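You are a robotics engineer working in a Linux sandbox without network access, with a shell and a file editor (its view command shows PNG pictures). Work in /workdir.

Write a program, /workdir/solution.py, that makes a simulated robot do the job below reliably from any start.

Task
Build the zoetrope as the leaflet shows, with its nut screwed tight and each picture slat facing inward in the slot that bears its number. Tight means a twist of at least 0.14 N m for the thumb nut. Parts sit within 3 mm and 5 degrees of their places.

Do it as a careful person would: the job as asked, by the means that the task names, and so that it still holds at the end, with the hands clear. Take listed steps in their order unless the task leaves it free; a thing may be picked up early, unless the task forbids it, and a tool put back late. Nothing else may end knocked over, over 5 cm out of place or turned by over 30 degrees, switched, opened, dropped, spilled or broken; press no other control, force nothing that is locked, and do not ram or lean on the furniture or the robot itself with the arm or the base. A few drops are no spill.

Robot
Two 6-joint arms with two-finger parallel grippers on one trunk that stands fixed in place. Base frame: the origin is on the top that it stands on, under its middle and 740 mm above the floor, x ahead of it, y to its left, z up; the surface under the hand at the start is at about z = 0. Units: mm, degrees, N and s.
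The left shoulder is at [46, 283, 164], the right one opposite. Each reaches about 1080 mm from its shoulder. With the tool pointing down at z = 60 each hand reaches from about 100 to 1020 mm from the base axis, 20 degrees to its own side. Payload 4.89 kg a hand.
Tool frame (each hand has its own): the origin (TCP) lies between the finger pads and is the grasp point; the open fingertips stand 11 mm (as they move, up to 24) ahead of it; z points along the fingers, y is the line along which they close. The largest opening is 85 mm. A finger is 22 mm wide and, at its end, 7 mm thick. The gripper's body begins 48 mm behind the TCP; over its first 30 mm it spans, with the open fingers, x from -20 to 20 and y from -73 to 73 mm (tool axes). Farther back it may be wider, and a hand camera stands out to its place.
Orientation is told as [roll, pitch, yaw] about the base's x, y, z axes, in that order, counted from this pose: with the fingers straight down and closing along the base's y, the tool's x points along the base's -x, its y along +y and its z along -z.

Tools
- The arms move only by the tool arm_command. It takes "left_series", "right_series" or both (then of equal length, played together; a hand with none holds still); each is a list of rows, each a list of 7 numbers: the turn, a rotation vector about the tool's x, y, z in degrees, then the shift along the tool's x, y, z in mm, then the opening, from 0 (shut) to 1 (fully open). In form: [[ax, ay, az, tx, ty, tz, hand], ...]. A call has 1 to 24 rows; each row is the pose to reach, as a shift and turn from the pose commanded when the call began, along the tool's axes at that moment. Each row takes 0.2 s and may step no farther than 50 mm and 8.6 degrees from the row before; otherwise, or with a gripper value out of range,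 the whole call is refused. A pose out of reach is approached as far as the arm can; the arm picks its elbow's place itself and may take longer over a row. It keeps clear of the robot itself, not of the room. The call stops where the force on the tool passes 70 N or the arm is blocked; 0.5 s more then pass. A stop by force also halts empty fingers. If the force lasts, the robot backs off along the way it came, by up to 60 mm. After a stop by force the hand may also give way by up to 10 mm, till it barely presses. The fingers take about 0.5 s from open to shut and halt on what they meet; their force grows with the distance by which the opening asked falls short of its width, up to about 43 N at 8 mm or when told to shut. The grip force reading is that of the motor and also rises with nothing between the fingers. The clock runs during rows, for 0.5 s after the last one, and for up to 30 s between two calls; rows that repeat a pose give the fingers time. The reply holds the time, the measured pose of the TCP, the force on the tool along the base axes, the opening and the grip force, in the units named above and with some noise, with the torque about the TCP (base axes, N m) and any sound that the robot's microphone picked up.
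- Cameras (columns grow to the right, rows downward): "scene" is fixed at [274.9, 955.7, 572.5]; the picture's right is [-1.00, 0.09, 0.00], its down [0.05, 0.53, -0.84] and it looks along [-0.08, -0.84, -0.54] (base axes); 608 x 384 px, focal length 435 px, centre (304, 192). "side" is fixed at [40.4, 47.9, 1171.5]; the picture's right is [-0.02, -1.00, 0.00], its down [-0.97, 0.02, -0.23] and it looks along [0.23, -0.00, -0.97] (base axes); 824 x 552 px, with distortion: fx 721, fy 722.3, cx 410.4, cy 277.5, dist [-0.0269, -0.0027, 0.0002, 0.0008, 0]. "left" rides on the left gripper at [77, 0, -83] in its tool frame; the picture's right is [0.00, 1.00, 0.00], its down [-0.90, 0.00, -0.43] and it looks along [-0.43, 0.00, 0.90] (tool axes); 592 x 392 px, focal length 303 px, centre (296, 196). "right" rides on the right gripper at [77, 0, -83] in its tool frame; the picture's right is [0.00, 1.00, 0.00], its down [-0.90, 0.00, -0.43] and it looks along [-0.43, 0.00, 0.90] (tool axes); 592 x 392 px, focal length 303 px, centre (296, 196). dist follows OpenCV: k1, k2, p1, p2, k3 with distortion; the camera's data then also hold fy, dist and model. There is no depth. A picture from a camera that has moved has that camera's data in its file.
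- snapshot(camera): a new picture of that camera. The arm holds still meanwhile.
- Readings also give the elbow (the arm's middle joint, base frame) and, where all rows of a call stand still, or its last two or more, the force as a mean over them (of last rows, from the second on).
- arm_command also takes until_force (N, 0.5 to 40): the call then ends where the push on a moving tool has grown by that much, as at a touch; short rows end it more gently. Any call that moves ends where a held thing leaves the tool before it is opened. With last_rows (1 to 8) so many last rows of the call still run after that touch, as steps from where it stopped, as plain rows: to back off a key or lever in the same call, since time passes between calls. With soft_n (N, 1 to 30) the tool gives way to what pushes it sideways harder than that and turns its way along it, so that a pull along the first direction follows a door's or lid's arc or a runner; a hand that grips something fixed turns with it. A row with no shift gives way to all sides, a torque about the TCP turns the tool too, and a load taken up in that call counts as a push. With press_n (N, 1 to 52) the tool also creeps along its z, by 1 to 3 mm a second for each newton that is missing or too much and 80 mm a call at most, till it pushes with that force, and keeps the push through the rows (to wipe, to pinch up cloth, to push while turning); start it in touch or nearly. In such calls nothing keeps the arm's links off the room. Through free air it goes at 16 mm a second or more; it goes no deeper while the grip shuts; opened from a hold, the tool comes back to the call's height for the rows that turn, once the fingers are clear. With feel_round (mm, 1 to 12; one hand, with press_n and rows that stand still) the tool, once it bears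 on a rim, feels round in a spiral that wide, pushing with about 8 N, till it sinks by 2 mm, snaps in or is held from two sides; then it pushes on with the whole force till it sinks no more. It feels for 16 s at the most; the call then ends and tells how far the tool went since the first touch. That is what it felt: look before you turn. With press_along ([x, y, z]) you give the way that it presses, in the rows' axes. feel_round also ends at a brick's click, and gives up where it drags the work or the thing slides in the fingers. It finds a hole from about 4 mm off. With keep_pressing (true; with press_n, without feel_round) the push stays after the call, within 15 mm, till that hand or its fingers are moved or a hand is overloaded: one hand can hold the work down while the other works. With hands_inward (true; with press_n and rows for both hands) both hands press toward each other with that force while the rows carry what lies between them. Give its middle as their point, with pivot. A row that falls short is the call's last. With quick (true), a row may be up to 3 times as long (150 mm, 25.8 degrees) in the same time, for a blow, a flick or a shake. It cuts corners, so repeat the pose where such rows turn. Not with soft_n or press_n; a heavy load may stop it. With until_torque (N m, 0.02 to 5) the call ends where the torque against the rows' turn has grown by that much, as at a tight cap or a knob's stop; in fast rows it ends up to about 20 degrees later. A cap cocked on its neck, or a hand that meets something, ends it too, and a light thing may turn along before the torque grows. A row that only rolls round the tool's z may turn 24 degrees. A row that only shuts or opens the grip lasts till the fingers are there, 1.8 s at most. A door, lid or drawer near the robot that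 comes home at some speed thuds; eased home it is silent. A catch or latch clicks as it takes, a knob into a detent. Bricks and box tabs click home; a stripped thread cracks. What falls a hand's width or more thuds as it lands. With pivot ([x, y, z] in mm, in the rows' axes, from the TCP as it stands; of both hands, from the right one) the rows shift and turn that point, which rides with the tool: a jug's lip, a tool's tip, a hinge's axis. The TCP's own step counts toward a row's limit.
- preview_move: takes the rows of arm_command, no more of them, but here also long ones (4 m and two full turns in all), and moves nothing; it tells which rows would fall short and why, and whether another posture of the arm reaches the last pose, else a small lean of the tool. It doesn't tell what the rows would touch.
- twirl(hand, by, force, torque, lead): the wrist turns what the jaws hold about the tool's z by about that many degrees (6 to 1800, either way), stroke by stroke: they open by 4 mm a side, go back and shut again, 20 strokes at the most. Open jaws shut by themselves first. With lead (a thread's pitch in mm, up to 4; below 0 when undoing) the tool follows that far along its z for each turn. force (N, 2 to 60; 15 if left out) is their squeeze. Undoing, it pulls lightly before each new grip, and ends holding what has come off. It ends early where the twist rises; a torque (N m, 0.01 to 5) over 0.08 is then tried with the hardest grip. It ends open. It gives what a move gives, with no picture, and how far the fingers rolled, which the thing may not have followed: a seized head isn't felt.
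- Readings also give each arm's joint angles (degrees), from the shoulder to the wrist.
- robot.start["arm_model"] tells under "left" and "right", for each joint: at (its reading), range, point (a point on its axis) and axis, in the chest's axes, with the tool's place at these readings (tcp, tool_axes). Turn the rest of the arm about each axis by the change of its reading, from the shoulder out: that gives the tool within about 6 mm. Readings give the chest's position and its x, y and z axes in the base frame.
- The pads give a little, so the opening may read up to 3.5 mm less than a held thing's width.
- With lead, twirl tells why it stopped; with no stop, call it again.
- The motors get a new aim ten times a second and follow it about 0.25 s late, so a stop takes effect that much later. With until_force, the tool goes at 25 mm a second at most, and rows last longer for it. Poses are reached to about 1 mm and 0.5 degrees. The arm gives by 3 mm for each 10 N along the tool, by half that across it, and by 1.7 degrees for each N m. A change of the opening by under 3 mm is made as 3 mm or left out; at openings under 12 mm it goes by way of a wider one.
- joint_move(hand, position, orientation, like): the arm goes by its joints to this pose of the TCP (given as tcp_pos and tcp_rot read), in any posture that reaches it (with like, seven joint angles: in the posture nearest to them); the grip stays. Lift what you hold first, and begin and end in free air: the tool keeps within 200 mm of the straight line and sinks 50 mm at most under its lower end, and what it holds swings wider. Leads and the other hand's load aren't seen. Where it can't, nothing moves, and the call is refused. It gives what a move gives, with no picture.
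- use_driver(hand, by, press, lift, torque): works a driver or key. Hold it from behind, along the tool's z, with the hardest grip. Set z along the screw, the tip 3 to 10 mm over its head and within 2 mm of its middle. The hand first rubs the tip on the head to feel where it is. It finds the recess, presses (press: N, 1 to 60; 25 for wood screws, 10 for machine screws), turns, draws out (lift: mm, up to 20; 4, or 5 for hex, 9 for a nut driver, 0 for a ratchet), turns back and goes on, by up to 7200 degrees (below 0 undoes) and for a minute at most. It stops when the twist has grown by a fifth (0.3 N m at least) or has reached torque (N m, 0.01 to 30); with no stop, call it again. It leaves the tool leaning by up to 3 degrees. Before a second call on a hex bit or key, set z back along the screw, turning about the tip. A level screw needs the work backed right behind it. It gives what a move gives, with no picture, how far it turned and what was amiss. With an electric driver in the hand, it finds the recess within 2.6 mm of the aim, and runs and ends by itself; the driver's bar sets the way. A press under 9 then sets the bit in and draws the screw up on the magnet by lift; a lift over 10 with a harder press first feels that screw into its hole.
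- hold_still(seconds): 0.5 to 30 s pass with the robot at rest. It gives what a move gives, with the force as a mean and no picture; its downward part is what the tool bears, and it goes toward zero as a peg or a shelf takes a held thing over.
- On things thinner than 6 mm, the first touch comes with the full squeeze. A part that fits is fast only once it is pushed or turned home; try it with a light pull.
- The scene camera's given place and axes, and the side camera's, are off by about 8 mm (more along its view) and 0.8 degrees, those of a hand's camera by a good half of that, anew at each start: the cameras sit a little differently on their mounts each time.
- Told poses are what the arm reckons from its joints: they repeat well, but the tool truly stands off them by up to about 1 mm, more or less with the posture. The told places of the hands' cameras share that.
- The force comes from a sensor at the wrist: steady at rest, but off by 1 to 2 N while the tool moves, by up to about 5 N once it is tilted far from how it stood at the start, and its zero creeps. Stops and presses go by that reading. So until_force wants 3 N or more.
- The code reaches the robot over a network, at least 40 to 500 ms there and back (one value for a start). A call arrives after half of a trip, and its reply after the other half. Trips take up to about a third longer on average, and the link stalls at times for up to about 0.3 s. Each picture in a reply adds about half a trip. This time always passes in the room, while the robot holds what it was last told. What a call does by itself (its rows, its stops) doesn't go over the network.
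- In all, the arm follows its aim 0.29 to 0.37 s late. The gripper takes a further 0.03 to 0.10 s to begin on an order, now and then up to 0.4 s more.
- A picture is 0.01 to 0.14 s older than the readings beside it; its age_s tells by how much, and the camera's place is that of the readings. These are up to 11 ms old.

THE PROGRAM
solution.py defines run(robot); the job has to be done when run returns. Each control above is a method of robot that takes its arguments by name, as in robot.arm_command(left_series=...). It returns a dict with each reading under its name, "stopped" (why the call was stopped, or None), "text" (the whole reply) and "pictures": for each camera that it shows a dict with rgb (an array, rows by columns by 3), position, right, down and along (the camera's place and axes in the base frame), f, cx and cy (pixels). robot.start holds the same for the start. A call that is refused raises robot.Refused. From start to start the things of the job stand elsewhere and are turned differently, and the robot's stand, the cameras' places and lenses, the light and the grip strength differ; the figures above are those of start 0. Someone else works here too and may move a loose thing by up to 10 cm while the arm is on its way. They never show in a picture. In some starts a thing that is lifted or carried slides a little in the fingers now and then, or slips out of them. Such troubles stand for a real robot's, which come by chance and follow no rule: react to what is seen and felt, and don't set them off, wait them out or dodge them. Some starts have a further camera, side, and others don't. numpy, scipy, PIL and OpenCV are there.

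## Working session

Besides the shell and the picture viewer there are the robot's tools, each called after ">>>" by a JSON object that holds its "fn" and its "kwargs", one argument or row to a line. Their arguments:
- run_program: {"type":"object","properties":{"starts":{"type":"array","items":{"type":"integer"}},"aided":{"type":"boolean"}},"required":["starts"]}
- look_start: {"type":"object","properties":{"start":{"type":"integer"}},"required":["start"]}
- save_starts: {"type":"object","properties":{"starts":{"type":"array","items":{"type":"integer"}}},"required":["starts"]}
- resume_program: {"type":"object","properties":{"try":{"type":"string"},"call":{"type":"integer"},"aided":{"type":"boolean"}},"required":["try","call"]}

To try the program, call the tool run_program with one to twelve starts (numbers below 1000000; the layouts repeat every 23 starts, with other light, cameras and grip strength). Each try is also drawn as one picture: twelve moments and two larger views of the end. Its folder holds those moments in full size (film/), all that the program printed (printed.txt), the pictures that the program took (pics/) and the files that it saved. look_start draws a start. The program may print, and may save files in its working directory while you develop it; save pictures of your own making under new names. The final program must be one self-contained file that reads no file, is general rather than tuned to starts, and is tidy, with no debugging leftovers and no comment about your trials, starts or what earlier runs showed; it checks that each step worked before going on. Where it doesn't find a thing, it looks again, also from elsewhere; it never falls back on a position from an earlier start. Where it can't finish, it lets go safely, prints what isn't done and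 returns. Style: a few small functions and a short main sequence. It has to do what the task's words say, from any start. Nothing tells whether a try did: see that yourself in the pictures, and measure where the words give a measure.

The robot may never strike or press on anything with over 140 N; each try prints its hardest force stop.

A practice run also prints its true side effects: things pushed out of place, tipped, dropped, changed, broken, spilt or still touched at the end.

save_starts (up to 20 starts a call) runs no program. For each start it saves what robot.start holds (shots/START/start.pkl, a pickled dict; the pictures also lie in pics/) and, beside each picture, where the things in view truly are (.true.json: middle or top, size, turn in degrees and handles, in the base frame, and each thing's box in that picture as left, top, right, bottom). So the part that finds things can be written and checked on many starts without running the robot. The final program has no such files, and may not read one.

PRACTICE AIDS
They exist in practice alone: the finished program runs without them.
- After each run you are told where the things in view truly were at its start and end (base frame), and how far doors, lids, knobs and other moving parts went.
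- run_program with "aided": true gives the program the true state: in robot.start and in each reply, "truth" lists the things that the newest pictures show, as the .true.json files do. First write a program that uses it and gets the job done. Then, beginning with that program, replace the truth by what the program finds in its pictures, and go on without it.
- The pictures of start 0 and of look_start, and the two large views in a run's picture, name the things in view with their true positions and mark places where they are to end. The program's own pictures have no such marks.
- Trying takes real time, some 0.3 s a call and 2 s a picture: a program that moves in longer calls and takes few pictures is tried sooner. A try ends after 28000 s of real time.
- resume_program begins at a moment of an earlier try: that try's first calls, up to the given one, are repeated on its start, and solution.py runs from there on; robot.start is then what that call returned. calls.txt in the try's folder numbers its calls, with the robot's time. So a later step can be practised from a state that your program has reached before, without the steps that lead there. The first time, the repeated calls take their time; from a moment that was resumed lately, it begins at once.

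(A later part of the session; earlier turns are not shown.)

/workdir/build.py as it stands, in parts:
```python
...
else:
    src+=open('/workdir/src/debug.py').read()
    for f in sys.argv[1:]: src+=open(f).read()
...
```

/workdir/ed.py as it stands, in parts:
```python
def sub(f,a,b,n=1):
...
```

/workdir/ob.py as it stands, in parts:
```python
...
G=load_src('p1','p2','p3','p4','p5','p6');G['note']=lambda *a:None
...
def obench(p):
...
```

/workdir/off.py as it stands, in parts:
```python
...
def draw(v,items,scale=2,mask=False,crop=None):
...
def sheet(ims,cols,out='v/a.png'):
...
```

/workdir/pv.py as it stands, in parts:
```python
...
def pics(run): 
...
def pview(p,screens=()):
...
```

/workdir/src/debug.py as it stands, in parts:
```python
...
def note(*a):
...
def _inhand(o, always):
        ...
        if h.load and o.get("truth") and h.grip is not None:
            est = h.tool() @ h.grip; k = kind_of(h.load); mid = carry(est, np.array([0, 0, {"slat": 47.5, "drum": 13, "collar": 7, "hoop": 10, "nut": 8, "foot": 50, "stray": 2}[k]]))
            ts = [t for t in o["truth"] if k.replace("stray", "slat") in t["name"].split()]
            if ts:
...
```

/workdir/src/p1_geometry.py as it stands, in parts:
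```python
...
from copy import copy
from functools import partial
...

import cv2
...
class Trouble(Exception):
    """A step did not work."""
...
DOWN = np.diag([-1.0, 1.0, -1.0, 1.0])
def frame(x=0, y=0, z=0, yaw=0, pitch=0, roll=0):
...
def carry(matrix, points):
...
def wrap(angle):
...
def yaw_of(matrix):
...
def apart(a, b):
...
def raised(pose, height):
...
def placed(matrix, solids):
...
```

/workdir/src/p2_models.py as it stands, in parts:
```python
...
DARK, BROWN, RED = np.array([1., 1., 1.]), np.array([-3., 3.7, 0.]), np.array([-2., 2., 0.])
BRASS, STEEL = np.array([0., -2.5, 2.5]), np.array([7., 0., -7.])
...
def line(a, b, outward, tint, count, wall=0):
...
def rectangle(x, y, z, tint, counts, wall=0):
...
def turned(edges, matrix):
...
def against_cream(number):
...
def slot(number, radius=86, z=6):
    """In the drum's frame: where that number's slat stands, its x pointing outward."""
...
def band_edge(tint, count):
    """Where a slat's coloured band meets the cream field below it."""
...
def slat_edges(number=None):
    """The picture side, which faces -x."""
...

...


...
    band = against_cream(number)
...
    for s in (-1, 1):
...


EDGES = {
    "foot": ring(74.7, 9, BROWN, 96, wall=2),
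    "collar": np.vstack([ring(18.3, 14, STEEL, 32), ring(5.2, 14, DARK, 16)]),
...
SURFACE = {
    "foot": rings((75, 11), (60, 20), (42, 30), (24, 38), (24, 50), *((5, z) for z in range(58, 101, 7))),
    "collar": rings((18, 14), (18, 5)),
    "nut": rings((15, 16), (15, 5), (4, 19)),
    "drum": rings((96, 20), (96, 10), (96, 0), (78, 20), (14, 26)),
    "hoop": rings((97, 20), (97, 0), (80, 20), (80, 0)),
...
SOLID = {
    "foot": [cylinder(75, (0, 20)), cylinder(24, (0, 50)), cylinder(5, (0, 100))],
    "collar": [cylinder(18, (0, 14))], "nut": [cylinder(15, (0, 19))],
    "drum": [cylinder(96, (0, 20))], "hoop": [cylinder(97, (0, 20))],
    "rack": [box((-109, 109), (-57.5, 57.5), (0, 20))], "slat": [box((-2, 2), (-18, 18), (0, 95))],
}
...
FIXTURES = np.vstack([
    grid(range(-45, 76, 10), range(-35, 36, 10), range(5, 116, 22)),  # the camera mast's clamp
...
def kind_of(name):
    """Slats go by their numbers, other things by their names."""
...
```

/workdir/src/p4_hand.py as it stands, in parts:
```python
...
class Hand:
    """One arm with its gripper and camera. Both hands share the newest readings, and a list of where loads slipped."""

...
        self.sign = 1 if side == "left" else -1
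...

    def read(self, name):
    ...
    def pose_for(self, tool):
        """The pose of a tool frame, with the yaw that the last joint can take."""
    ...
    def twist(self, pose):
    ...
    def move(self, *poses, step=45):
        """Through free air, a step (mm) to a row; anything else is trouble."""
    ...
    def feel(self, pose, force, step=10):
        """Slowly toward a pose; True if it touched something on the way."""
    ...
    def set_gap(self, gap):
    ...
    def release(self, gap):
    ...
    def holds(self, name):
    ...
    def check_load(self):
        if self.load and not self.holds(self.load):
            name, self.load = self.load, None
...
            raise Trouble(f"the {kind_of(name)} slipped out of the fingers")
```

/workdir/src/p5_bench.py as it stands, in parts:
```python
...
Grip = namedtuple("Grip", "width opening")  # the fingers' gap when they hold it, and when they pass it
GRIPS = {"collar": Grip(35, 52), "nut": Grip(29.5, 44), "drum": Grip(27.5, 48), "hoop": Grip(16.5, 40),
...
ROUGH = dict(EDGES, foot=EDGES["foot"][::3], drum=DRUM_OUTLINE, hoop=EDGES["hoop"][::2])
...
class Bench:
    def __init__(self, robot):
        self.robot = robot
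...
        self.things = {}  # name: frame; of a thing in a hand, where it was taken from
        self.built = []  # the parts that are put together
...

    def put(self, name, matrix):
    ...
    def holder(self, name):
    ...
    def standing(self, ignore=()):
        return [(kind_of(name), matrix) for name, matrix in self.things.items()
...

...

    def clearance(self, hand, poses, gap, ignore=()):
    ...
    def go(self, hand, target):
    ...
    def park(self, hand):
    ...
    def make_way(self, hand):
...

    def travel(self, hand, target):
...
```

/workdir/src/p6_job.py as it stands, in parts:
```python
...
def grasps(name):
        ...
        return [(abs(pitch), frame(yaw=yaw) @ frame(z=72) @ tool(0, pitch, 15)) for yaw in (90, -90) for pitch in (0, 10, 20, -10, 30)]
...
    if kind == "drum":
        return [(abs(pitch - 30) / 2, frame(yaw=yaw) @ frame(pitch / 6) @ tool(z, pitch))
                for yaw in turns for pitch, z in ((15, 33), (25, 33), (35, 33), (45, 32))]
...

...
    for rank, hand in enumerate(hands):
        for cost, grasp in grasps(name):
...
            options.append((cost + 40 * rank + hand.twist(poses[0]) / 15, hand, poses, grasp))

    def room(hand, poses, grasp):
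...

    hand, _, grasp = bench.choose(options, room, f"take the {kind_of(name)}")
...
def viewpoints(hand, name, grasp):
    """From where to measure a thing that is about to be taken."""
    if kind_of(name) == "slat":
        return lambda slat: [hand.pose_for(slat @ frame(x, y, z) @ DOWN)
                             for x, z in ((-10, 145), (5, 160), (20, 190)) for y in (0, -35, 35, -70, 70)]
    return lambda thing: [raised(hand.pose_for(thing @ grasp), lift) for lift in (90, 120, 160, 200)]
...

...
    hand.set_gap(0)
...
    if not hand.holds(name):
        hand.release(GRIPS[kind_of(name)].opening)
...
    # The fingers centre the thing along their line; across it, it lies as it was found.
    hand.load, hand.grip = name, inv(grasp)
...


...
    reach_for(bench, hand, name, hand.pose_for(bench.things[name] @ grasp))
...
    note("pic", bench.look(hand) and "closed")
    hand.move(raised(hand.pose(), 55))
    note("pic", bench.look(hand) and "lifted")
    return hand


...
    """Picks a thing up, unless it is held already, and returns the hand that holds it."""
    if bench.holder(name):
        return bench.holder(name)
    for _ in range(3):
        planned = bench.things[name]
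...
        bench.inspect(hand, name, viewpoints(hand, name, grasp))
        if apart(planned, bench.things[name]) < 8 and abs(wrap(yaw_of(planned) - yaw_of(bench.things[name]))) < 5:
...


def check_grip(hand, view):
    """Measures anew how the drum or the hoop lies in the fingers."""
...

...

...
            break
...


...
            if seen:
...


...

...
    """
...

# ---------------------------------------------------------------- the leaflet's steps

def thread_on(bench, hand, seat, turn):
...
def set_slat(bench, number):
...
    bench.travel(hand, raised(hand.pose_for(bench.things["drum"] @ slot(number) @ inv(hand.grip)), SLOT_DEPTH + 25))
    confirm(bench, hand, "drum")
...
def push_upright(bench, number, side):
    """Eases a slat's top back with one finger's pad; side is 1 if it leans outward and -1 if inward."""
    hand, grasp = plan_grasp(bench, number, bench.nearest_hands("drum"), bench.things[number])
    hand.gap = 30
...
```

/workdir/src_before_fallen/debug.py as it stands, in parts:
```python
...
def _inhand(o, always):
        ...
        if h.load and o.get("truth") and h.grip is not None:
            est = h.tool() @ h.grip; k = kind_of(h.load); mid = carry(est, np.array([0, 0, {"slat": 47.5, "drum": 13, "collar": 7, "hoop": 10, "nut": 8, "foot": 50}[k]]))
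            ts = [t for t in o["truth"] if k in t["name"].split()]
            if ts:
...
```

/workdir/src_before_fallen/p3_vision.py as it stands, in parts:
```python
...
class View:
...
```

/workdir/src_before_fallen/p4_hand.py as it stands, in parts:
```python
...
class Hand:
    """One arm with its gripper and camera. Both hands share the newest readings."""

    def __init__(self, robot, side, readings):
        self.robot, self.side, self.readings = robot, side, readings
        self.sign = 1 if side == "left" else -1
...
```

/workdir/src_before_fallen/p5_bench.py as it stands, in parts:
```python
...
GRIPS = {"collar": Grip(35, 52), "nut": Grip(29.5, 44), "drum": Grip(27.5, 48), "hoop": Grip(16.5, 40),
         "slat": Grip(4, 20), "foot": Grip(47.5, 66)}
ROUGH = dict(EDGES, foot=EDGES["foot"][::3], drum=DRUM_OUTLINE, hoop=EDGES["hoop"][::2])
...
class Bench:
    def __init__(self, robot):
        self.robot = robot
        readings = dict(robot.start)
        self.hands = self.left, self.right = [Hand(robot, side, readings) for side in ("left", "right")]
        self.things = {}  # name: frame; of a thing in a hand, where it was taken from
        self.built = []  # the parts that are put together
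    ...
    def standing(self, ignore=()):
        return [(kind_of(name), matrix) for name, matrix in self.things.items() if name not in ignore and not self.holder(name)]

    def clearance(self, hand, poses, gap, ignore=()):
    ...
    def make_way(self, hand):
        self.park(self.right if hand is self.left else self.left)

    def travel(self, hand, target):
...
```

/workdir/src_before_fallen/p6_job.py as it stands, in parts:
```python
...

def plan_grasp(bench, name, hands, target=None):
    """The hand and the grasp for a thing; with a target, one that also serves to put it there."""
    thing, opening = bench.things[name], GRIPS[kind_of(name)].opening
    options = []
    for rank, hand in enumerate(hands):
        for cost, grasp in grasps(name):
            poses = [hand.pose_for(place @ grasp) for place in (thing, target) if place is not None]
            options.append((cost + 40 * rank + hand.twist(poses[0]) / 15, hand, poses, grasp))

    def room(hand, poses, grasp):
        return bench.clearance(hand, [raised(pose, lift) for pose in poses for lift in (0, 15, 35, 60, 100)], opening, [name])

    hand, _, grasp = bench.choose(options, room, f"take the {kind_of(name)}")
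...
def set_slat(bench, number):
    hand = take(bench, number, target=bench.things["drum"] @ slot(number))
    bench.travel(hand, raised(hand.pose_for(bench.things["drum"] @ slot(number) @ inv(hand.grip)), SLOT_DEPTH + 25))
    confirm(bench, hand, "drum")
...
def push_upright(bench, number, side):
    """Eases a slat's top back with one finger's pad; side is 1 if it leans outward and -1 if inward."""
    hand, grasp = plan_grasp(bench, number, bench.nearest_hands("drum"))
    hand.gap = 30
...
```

View /workdir/v/a.png

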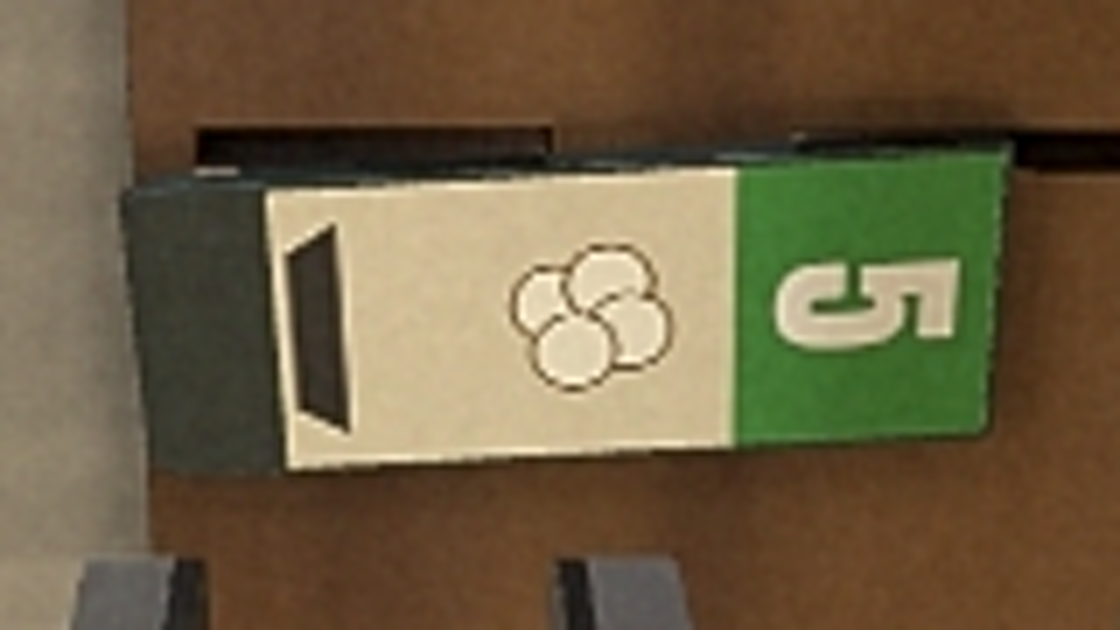

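View /workdir/start0/pics/000_side.png

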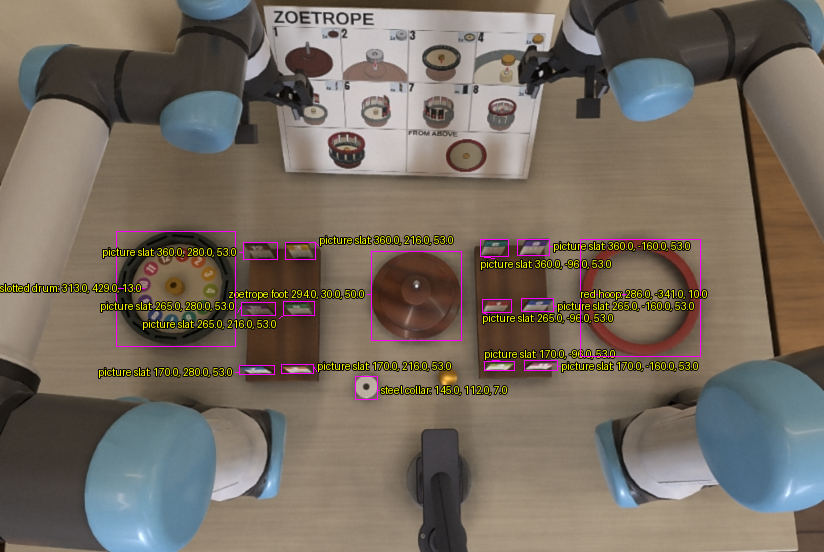

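```bash
cd /workdir && cp -r src src_before_fallen && cat ed.py && python3 - <<'E'
from ed import sub
# ---- models
sub('p2', '''EDGES = {
    "foot"''', '''LYING = frame(z=2, pitch=90) @ frame(z=-47.5)  # a slat lying face up, its top toward +x


def stray_edges(number, face_up):
    """A stray is a slat that has fallen over. Its frame lies in the middle of its underside."""
    if not face_up:
        return rectangle(47.5, 18, 4, DARK, (8, 14), wall=4)
    band = against_cream(number)
    picture = [band_edge(band, 8), line((-2, -17.5, 94), (-2, 17.5, 94), (0, 0, 1), band.mean() - band, 4),
               line((-2, -17.5, 15.5), (-2, 17.5, 15.5), (0, 0, 1), DARK, 8)]
    for s in (-1, 1):
        picture += [line((-2, s * 17.5, 65.7), (-2, s * 17.5, 94), (0, s, 0), band.mean() - band, 5),
                    line((-2, s * 17.5, 15.5), (-2, s * 17.5, 65.7), (0, s, 0), -DARK, 5)]
    back = stray_edges(number, False)
    return np.vstack([turned(np.vstack(picture), LYING), back[back[:, 0] < -33]])


EDGES = {
    "foot"''')
sub('p2', '''FIXTURES = np.vstack([''', '''SURFACE["stray"], SOLID["stray"] = carry(LYING, SURFACE["slat"]), placed(LYING, SOLID["slat"])
FIXTURES = np.vstack([''')
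# ---- hand
sub('p4', '''Both hands share the newest readings."""

    def __init__(self, robot, side, readings):
        self.robot, self.side, self.readings = robot, side, readings''', '''Both hands share the newest readings, and a list of where loads slipped."""

    def __init__(self, robot, side, readings, slips):
        self.robot, self.side, self.readings, self.slips = robot, side, readings, slips''')
sub('p4', '''            name, self.load = self.load, None
''', '''            name, self.load = self.load, None
            self.slips.append(self.tool())
''')
# ---- bench
sub('p5', '''"slat": Grip(4, 20), "foot": Grip(47.5, 66)}''', '''"slat": Grip(4, 20), "stray": Grip(35.5, 47)}''')
sub('p5', '''        readings = dict(robot.start)
        self.hands = self.left, self.right = [Hand(robot, side, readings) for side in ("left", "right")]
''', '''        readings, self.slips = dict(robot.start), []
        self.hands = self.left, self.right = [Hand(robot, side, readings, self.slips) for side in ("left", "right")]
''')
sub('p5', '''        self.built = []  # the parts that are put together
''', '''        self.built = []  # the parts that are put together
        self.missing = None  # the slat that is not in its rack
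''')
sub('p5', '''        return [(kind_of(name), matrix) for name, matrix in self.things.items() if name not in ignore and not self.holder(name)]
''', '''        return [(kind_of(name), matrix) for name, matrix in self.things.items()
                if name not in (*ignore, self.missing) and not self.holder(name)]

    def other(self, hand):
        return self.right if hand is self.left else self.left
''')
sub('p5', '''        self.park(self.right if hand is self.left else self.left)
''', '''        if self.other(hand).load != "stray":
            self.park(self.other(hand))
''')
sub('p5', '''        if kind_of(name) == "slat":
            raise Trouble(f"slat {name} is not in its rack")''', '''        if kind_of(name) == "slat":
            self.missing = name
            raise Trouble(f"slat {name} is not in its rack")''')
# ---- grasps
sub('p6', '''    if kind == "drum":
        return [(abs(pitch - 30)''', '''    if kind == "stray":
        return [(pitch + abs(x), frame(x, yaw=yaw) @ tool(11 * np.sin(np.radians(pitch)) - 1, pitch, finger_tip(36)))
                for x in (0, 12, -12) for yaw in (0, 180) for pitch in (0, 15, 30)]
    if kind == "drum":
        return [(abs(pitch - 30)''')
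sub('p6', '''def plan_grasp(bench, name, hands, target=None):
    """The hand and the grasp for a thing; with a target, one that also serves to put it there."""
    thing, opening = bench.things[name], GRIPS[kind_of(name)].opening
    options = []
    for rank, hand in enumerate(hands):
        for cost, grasp in grasps(name):
            poses = [hand.pose_for(place @ grasp) for place in (thing, target) if place is not None]
            options.append((cost + 40 * rank + hand.twist(poses[0]) / 15, hand, poses, grasp))

    def room(hand, poses, grasp):
        return bench.clearance(hand, [raised(pose, lift) for pose in poses for lift in (0, 15, 35, 60, 100)], opening, [name])
''', '''def plan_grasp(bench, name, hands, *places):
    """The hand and the grasp that serve for a thing at each of these places."""
    opening, options = GRIPS[kind_of(name)].opening, []
    for rank, hand in enumerate(hands):
        for cost, grasp in grasps(name):
            poses = [hand.pose_for(place @ grasp) for place in places]
            options.append((cost + 40 * rank + hand.twist(poses[0]) / 15, hand, poses, grasp))

    def room(hand, poses, grasp):
        lifts = (9 if name == "stray" else 0, 15, 35, 60, 100)  # the fingertips touch what a stray lies on
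        return bench.clearance(hand, [raised(pose, lift) for pose in poses for lift in lifts], opening, [name])
''')
s=open('src/p6_job.py').read()
a=s.index('def take(bench');b=s.index('def check_grip')
s=s[:a]+'''def close_on(hand, name, thing, grasp):
    hand.set_gap(0)
    note("closed", name, hand.read("finger_gap"), hand.read("grasp_force"), hand.read("ft_force"))
    if not hand.holds(name):
        hand.release(GRIPS[kind_of(name)].opening)
        raise Trouble(f"the fingers missed the {kind_of(name)}")
    # The fingers centre the thing along their line; across it, it lies as it was found.
    hand.load, hand.grip = name, inv(grasp)
    hand.grip[[0, 2], 3] = (inv(hand.tool()) @ thing)[[0, 2], 3]


def pick_up(bench, hand, name, grasp):
    reach_for(bench, hand, name, hand.pose_for(bench.things[name] @ grasp))
    close_on(hand, name, bench.things[name], grasp)
    note("pic", bench.look(hand) and "closed")
    hand.move(raised(hand.pose(), 55))
    note("pic", bench.look(hand) and "lifted")
    return hand


def take(bench, name, hands=None, targets=()):
    """Picks a thing up, unless it is held already, and returns the hand that holds it."""
    if bench.holder(name):
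        return bench.holder(name)
    for _ in range(3):
        planned = bench.things[name]
        hand, grasp = plan_grasp(bench, name, hands or bench.nearest_hands(name), planned, *targets)
        bench.inspect(hand, name, viewpoints(hand, name, grasp))
        if apart(planned, bench.things[name]) < 8 and abs(wrap(yaw_of(planned) - yaw_of(bench.things[name]))) < 5:
            return pick_up(bench, hand, name, grasp)
    raise Trouble(f"the {kind_of(name)} doesn't stay in its place")


'''+s[b:]
open('src/p6_job.py','w').write(s)
sub('p6', '''plan_grasp(bench, number, bench.nearest_hands("drum"))''', '''plan_grasp(bench, number, bench.nearest_hands("drum"), bench.things[number])''')
sub('p6', '''    hand = take(bench, number, target=bench.things["drum"] @ slot(number))
''', '''    if bench.missing:
        rescue(bench, number)
    hand = take(bench, number, targets=[bench.things["drum"] @ slot(number)])
''')
sub('p6', '''# ---------------------------------------------------------------- the leaflet's steps
''', '''# ---------------------------------------------------------------- a slat that has fallen over

def see_stray(views, number, place):
    """The frame of the slat that lies near a place, and whether it lies face up; or None."""
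    best = .5, None
    for slope, height in ((0, 12), (25, 35), (-25, 35), (50, 50), (-50, 50)):
        for view, face_up in product(views, (False, True)):
            edges, tipped = stray_edges(number, face_up), frame(pitch=slope)
            found = search(view, turned(edges[::2], tipped), frame(*place[:2, 3], height), (120, 120), 4, range(0, 360, 8))[1]
            for _ in range(2):
                found, support = fit(views, edges, found @ tipped, [20, 20, 20, 20, 20, 20], 6)
                tipped = np.eye(4)
            note("stray", slope, face_up, found, support)
            best = max(best, (support, (found, face_up)), key=lambda pair: pair[0])
        if best[0] > .7:
            break
    return best[1]


def find_stray(bench, number):
    """Looks where the slat was last seen, where it slipped and round its rack; tells whether it lies face up."""
    for place in [bench.things.pop("stray", None), *bench.slips[-1:], bench.things[number]]:
        if place is not None:
            hand = bench.left if place[1, 3] > 40 else bench.right
            heading = hand.heading(place @ DOWN)
            seen = see_stray([bench.look_from(hand, above(230, heading + turn)(place)) for turn in (-110, 0, 110)], number, place)
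            if seen:
                bench.things["stray"], face_up = seen
                return face_up
    bench.missing = None
    raise Trouble(f"slat {number} is nowhere to be seen")


def offer(bench, giver, number, face_up):
    """Holds one end of the stray out to the other hand, which looks at it.

    Returns the slat's frame and that hand's grasp, if this end is the top.
    """
    taker = bench.other(giver)
    bench.park(taker)
    lean = np.degrees(np.arccos(-giver.grip[2, 0])) / 2  # of both hands, away from each other
    bench.go(giver, giver.pose_for(frame(360, 60 + 190 * giver.sign, 230, -90 * giver.sign, lean - 90) @ inv(giver.grip)))
    slat = giver.tool() @ giver.grip @ LYING @ frame(yaw=0 if face_up else 180)
    _, grasp = plan_grasp(bench, number, [taker], slat, bench.things["drum"] @ slot(number))
    bench.go(taker, taker.pose_for(slat @ frame(-60 if face_up else -90, 0, 125) @ grasp))
    found, support = fit([bench.look(taker).unscreened()], slat_edges(number), slat, [2, 2, 1, .5, 1, 1], 10)
    note("offered", inv(slat) @ found, support)
    return (found, grasp) if support > .45 else None


def hand_over(bench, giver, number, face_up):
    taker = bench.other(giver)
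    offered = offer(bench, giver, number, face_up)
    if not offered:
        giver.grip = giver.grip @ frame(yaw=180)
        offered = offer(bench, giver, number, face_up)
    if not offered:
        raise Trouble(f"slat {number} doesn't show in the fingers")
    slat, grasp = offered
    taker.move(*(taker.pose_for(slat @ frame(z=z) @ grasp) for z in (110, 42)))
    taker.feel(taker.pose_for(slat @ grasp), 5)
    close_on(taker, number, slat, grasp)
    giver.release(60)
    del bench.things["stray"]
    bench.missing = None
    giver.move(giver.pose_for(giver.tool() @ frame(z=-60)))
    bench.park(giver)


def rescue(bench, number):
    """One hand picks the fallen slat up by its long edges, and the other takes it from there by its top."""
    if bench.holder("stray"):
        bench.park(bench.other(bench.holder("stray")))
        set_down(bench, bench.holder("stray"))
    face_up = find_stray(bench, number)
    giver, grasp = plan_grasp(bench, "stray", bench.nearest_hands("stray"), bench.things["stray"])
    hand_over(bench, pick_up(bench, giver, "stray", grasp), number, face_up)


# ---------------------------------------------------------------- the leaflet's steps
''')
sub('p1','from functools import partial\n','from functools import partial\nfrom itertools import product\n')
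sub('p7','tries=5','tries=8')
s=open('src/debug.py').read()
s=s.replace('''"foot": 50}[k]]))''','''"foot": 50, "stray": 2}[k]]))''').replace('''if k in t["name"].split()]''','''if k.replace("stray", "slat") in t["name"].split()]''')
open('src/debug.py','w').write(s)
E
cat > exp.py <<'E'

def experiment(bench, robot):
    number = next(n for n in (10, 11, 12, 1, 2, 3, 4, 5, 6, 7, 8, 9) if n not in bench.built)
    bench.missing = number
    print(attempt(bench, partial(set_slat, number=number), 2))
E
python3 resume.py 028_start100 269 exp.py
```

```text
def sub(f,a,b,n=1):
    f='/workdir/src/'+[x for x in __import__('os').listdir('/workdir/src') if x.startswith(f)][0]
    s=open(f).read(); assert a in s,(f,a); open(f,'w').write(s.replace(a,b,n))
1377 lines
```

>>> {"fn": "resume_program", "kwargs": {
  "try": "028_start100",
  "call": 269,
  "aided": true
}}

```text
start 100: the program ran to its end; ended at 592 s after 18 calls; force stops 0; side effects: none; picture: runs/029_start100/film.png
truly, at the start (base frame, mm): zoetrope foot middle [354.0, 140.0, 50.0], turned -103.0 degrees; steel collar middle [183.0, 82.0, 7.0], turned -92.0 degrees; slotted drum middle [275.0, 514.0, 13.0], turned -106.0 degrees; picture slat middle [315.0, -46.0, 53.0], turned -90.0 degrees; picture slat middle [220.0, 266.0, 53.0], turned -90.0 degrees; picture slat middle [410.0, 266.0, 53.0], turned -90.0 degrees; picture slat middle [220.0, -46.0, 53.0], turned -90.0 degrees; picture slat middle [315.0, 266.0, 53.0], turned -90.0 degrees; picture slat middle [410.0, -46.0, 53.0], turned -90.0 degrees; picture slat middle [220.0, 330.0, 53.0], turned -90.0 degrees; picture slat middle [315.0, -110.0, 53.0], turned -90.0 degrees; picture slat middle [410.0, -110.0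, 53.0], turned -90.0 degrees; picture slat middle [315.0, 330.0, 53.0], turned -90.0 degrees; picture slat middle [220.0, -110.0, 53.0], turned -90.0 degrees; picture slat middle [410.0, 330.0, 53.0], turned -90.0 degrees; red hoop middle [318.0, -291.0, 10.0], turned -101.0 degrees
truly, at the end (base frame, mm): zoetrope foot middle [354.0, 139.0, 50.0], turned -103.0 degrees; steel collar middle [354.0, 138.0, 57.0], turned -92.0 degrees; slotted drum middle [354.0, 139.0, 77.0], turned -105.0 degrees; picture slat middle [438.0, 116.0, 118.0], turned -105.0 degrees; picture slat middle [412.0, 80.0, 117.0], turned -135.0 degrees; picture slat middle [366.0, 264.0, 21.0], turned -90.0 degrees; picture slat middle [220.0, -46.0, 53.0], turned -90.0 degrees; picture slat middle [313.0, 266.0, 53.0], turned -90.0 degrees; picture slat middle [410.0, -46.0, 53.0], turned -90.0 degrees; picture slat middle [220.0, 330.0, 53.0], turned -90.0 degrees; picture slat middle [315.0, -110.0, 53.0], turned -90.0 degrees; picture slat middle [410.0, -110.0, 53.0], turned -90.0 degrees; picture slat middle [375.0, 219.0, 117.0], turned -15.0 degrees; picture slat middle [417.0, 201.0, 117.0], turned -45.0 degrees; picture slat middle [440.0, 162.0, 117.0], turned -75.0 degrees; red hoop middle [318.0, -291.0, 10.0], turned -101.0 degrees
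slat 3 is nowhere to be seen
slat 3 is not in its rack
slat 3 is not in its rack
```

```bash
cd /workdir && export OMP_NUM_THREADS=1 && cut -c1-200 runs/029_start100/log.txt | head -60; python3 pv.py 029_start100
```

```text
552 #2 chose get a view left [409.8 266.2 230.0 -114.3 0.00 0.00] cost 0 room 56.7
556 #5 chose get a view left [409.8 266.2 230.0 -4.32 0.00 0.00] cost 0 room 51.0
561 #8 chose get a view left [409.8 266.2 230.0 105.7 0.00 0.00] cost 0 room 51.6
565 #10 stray 0 False <[402.9 175.5 21.5 -60.5 11.5 3.48]> 0.40
565 #10 stray 0 True <[291.0 222.0 10.5 88.1 -3.01 -9.40]> 0.18
565 #10 stray 0 False <[409.7 175.0 13.1 -6.41 -27.0 -12.0]> 0.30
565 #10 stray 0 True <[309.3 239.8 25.5 107.7 -10.3 5.08]> 0.21
565 #10 stray 0 False <[365.4 263.2 22.3 178.0 4.76 10.8]> 0.40
565 #10 stray 0 True <[527.7 194.2 21.5 -94.0 -0.90 35.5]> 0.17
565 #10 stray 25 False <[305.5 186.8 53.8 -156.5 20.3 -1.01]> 0.32
565 #10 stray 25 True <[316.5 179.1 32.0 -89.5 42.4 -26.9]> 0.20
565 #10 stray 25 False <[432.9 177.0 47.6 144.0 14.0 -9.57]> 0.23
565 #10 stray 25 True <[294.1 241.0 42.0 119.3 12.7 28.0]> 0.20
565 #10 stray 25 False <[377.9 262.2 22.6 3.86 12.5 5.11]> 0.39
565 #10 stray 25 True <[291.2 240.4 25.5 78.4 30.7 4.56]> 0.21
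565 #10 stray -25 False <[372.6 207.0 30.5 22.3 -35.7 16.0]> 0.35
565 #10 stray -25 True <[311.2 153.5 42.1 -66.7 -30.5 -17.5]> 0.20
565 #10 stray -25 False <[530.6 237.2 22.3 124.7 -17.6 2.83]> 0.27
565 #10 stray -25 True <[307.0 234.5 33.5 102.8 -31.4 32.7]> 0.17
565 #10 stray -25 False <[372.0 259.6 32.6 -172.2 -23.8 7.88]> 0.27
565 #10 stray -25 True <[295.8 260.6 40.9 105.2 -16.5 2.12]> 0.14
565 #10 stray 50 False <[397.1 213.2 42.3 -73.9 50.2 16.6]> 0.32
565 #10 stray 50 True <[310.3 191.0 49.5 -28.2 52.1 8.66]> 0.22
565 #10 stray 50 False <[288.7 144.0 47.0 -110.8 52.4 4.51]> 0.35
565 #10 stray 50 True <[305.3 230.0 39.7 123.0 51.4 2.78]> 0.25
565 #10 stray 50 False <[520.2 241.8 48.5 5.74 51.1 0.69]> 0.33
565 #10 stray 50 True <[318.1 245.4 46.1 87.0 40.1 -22.1]> 0.21
565 #10 stray -50 False <[381.1 211.8 36.3 145.6 -42.6 -21.7]> 0.25
565 #10 stray -50 True <[326.7 183.3 49.8 -79.6 -56.2 8.17]> 0.23
565 #10 stray -50 False <[458.5 159.5 50.2 -25.7 -51.7 -15.7]> 0.17
565 #10 stray -50 True <[534.5 289.5 49.9 63.5 -45.2 29.9]> 0.23
565 #10 stray -50 False <[516.1 254.2 62.9 -128.7 -49.7 10.1]> 0.34
565 #10 stray -50 True <[536.4 239.3 38.2 -59.5 -45.4 -9.72]> 0.29
565 #12 TROUBLE slat 3 is nowhere to be seen None [0 0]
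565 #13 chose take the slat left [409.8 266.2 92.0 -90.0 0.00 0.00] cost 20.7 room 7.00
565 #14 chose get a view left [399.8 266.2 150.0 -0.00 0.00 0.00] cost 6.50 room 9.83
591 #16 measure 3 left <[409.8 266.2 5.00 -0.00 0.00 0.00]> support 0.00 moved 0.00
591 #18 TROUBLE slat 3 is not in its rack None [0 0]
591 #18 END cpu 21.3
```

View /workdir/v/a.png

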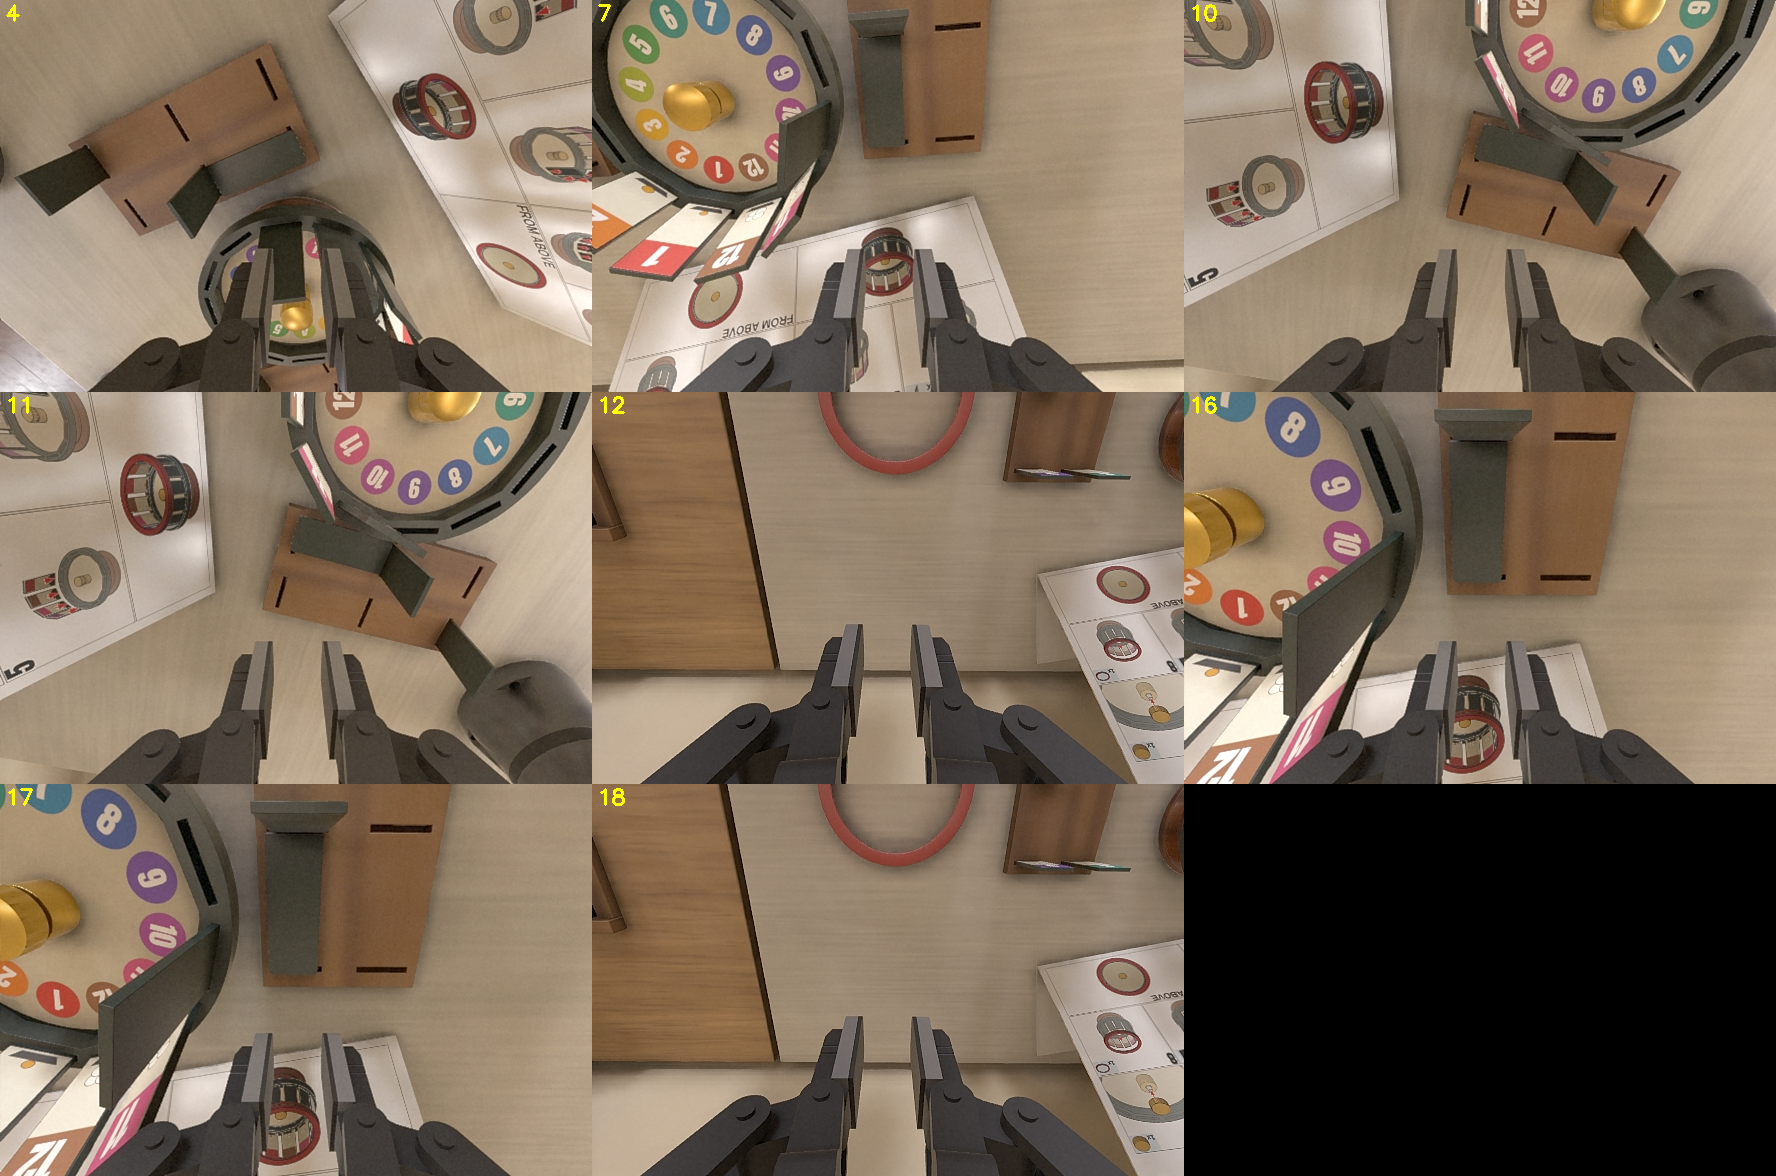

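```bash
cd /workdir && export OMP_NUM_THREADS=1 && cat ob.py && python3 - <<'E'
from pv import *
def at(v,x,y): return v.image[y-2:y+3,x-2:x+3].mean((0,1))
P=pics('029_start100')
v=pview(P[7]);s=at(v,290,95);print('100 slat',s,'rack',at(v,350,95)-s,at(v,322,95)-s,'table',at(v,450,95)-s,'drum',at(v,245,90)-s)
v=pview(P[4]);s=at(v,260,160);print('100 slat',s,'rack',at(v,230,110)-s,at(v,250,135)-s,'table',at(v,100,60)-s,'foot',at(v,320,203)-s)
v=pview(pics('028_start102')[398]);s=at(v,245,145);print('102 slat',s,'rack',at(v,340,120)-s,'table',at(v,230,80)-s,at(v,250,180)-s,'hoop',at(v,185,80)-s,'foot',at(v,530,60)-s)
v=pview(pics('028_start97')[316]);s=at(v,274,205);print('97 slat',s,'rack',at(v,340,120)-s,'table',at(v,230,80)-s,'cream',at(v,310,195)-s)
E
```

```text
# offline bench from a saved snapshot
from pv import *
G=load_src('p1','p2','p3','p4','p5','p6');G['note']=lambda *a:None
globals().update({k:v for k,v in G.items() if not k.startswith('__')})
class FR:
    def __init__(s,st): s.start=dict(st,pictures={h:dict(position=np.zeros(3)) for h in('left','right')})
    def preview_move(s,**k): return dict(text='every row is in reach')
def obench(p):
    b=Bench(FR(p['state']));b.things.update(p['things']);b.built=list(p.get('built',[]))
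    for h in b.hands: h.mount,h.load,h.grip,h.camera_bias=p['hands'][h.side][:4];h.calibrated=True
    b.make_way=lambda h:None
    return b
100 slat [3.88 3.8  3.59] rack [0.74 0.4  0.14] [0.75 0.43 0.19] table [1.1  1.   0.94] drum [0.15 0.12 0.12]
100 slat [4.04 3.94 3.77] rack [0.56 0.26 0.03] [0.57 0.28 0.07] table [0.87 0.79 0.71] foot [-0.11 -0.3  -0.4 ]
102 slat [4.09 4.05 3.86] rack [0.57 0.22 0.01] table [0.86 0.76 0.75] [0.73 0.62 0.62] hoop [ 0.43  0.04 -0.07] foot [ 0.48 -0.03 -0.22]
97 slat [4.17 4.18 3.97] rack [ 0.46  0.1  -0.12] table [0.87 0.77 0.8 ] cream [1.19 1.09 1.07]
```

```bash
cd /workdir && export OMP_NUM_THREADS=1 && python3 - <<'E'
from ed import sub
sub('p1','''    signs = np.array(np.meshgrid(*[(-1, 1)] * 3)).reshape(3, -1).T
    return carry(solid[0], signs * solid[1])
''','''    matrix, half, radius = solid
    angle = np.radians(np.arange(10, 360, 20.1))
    out = np.column_stack([np.cos(angle), np.sin(angle)])
    rim = np.sign(out) * (half[:2] - radius) + radius * out
    return carry(matrix, np.array([(x, y, z) for x, y in rim for z in (-half[2], half[2])]))
''')
sub('p1','np.arange(10, 360, 20.1)','np.arange(9, 360, 18)')
sub('p2','''BRASS, STEEL = np.array([0., -2.5, 2.5]), np.array([7., 0., -7.])''','''BRASS, STEEL, SLATE = np.array([0., -2.5, 2.5]), np.array([7., 0., -7.]), np.array([2.5, 0., -1.])''')
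sub('p2','rectangle(47.5, 18, 4, DARK, (8, 14), wall=4)','rectangle(47.5, 18, 4, SLATE, (8, 14), wall=4)')
sub('p6','''            seen = see_stray([bench.look_from(hand, above(230, heading + turn)(place)) for turn in (-110, 0, 110)], number, place)
''','''            views = [bench.look_from(hand, above(230, heading + turn)(place)) for turn in (-110, 0, 110)]
            for view in views:
                view.hidden |= view.mask(placed(bench.things["drum"], SOLID["drum"]))
            seen = see_stray(views, number, place)
''')
E
cat > st.py <<'E'
# offline stray finding: st.py RUN NUMBER calls...
from ob import *
def sviews(run,number,calls):
    P=pics(run);b=obench(P[calls[0]]);b.missing=number
    scr=[placed(m,SOLID[k])[0] for k,m in b.standing() if k=='slat']+placed(b.things['drum'],SOLID['drum'])
    return b,[pview(P[c],scr) for c in calls]
if __name__=='__main__':
    G['note']=lambda *a:print(*[par(x) if isinstance(x,np.ndarray) else x for x in a])
    n=int(sys.argv[2]);b,vs=sviews(sys.argv[1],n,[int(c) for c in sys.argv[3:]])
    t=time.time();r=see_stray(vs,n,vs[0].tool);print(time.time()-t)
    print([(t['centre'],t['yaw'],t['tilt'],t['size']) for t in vs[-1].p['truth'] if 'slat' in t['name'] and abs(t['centre'][2]-53)>2 and t['centre'][2]<110])
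    sheet([draw(v,[(stray_edges(n,r[1]),r[0])] if r else [],1.5,True) for v in vs],2)
E
python3 st.py 029_start100 3 4 7 10
```

```text
stray 0 False [364.8  263.7   17.98  -0.25  -0.59  -1.13] 0.9696969696969697
stray 0 True [508.77 298.53   9.6  110.95  12.36 -10.13] 0.16233766233766234
stray 0 False [364.8  263.7   17.98  -0.25  -0.59  -1.13] 0.9696969696969697
stray 0 True [537.41 294.78   7.18  17.32 -19.5  -13.32] 0.10606060606060606
stray 0 False [364.8  263.7   17.95  -0.25  -0.53  -1.1 ] 0.9693877551020408
stray 0 True [ 520.15  195.55   32.4  -106.19  -14.7    25.43] 0.16923076923076924
5.493433713912964
[([366.0, 264.0, 21.0], -90.0, 90, [36.0, 4.0, 95.0])]
```

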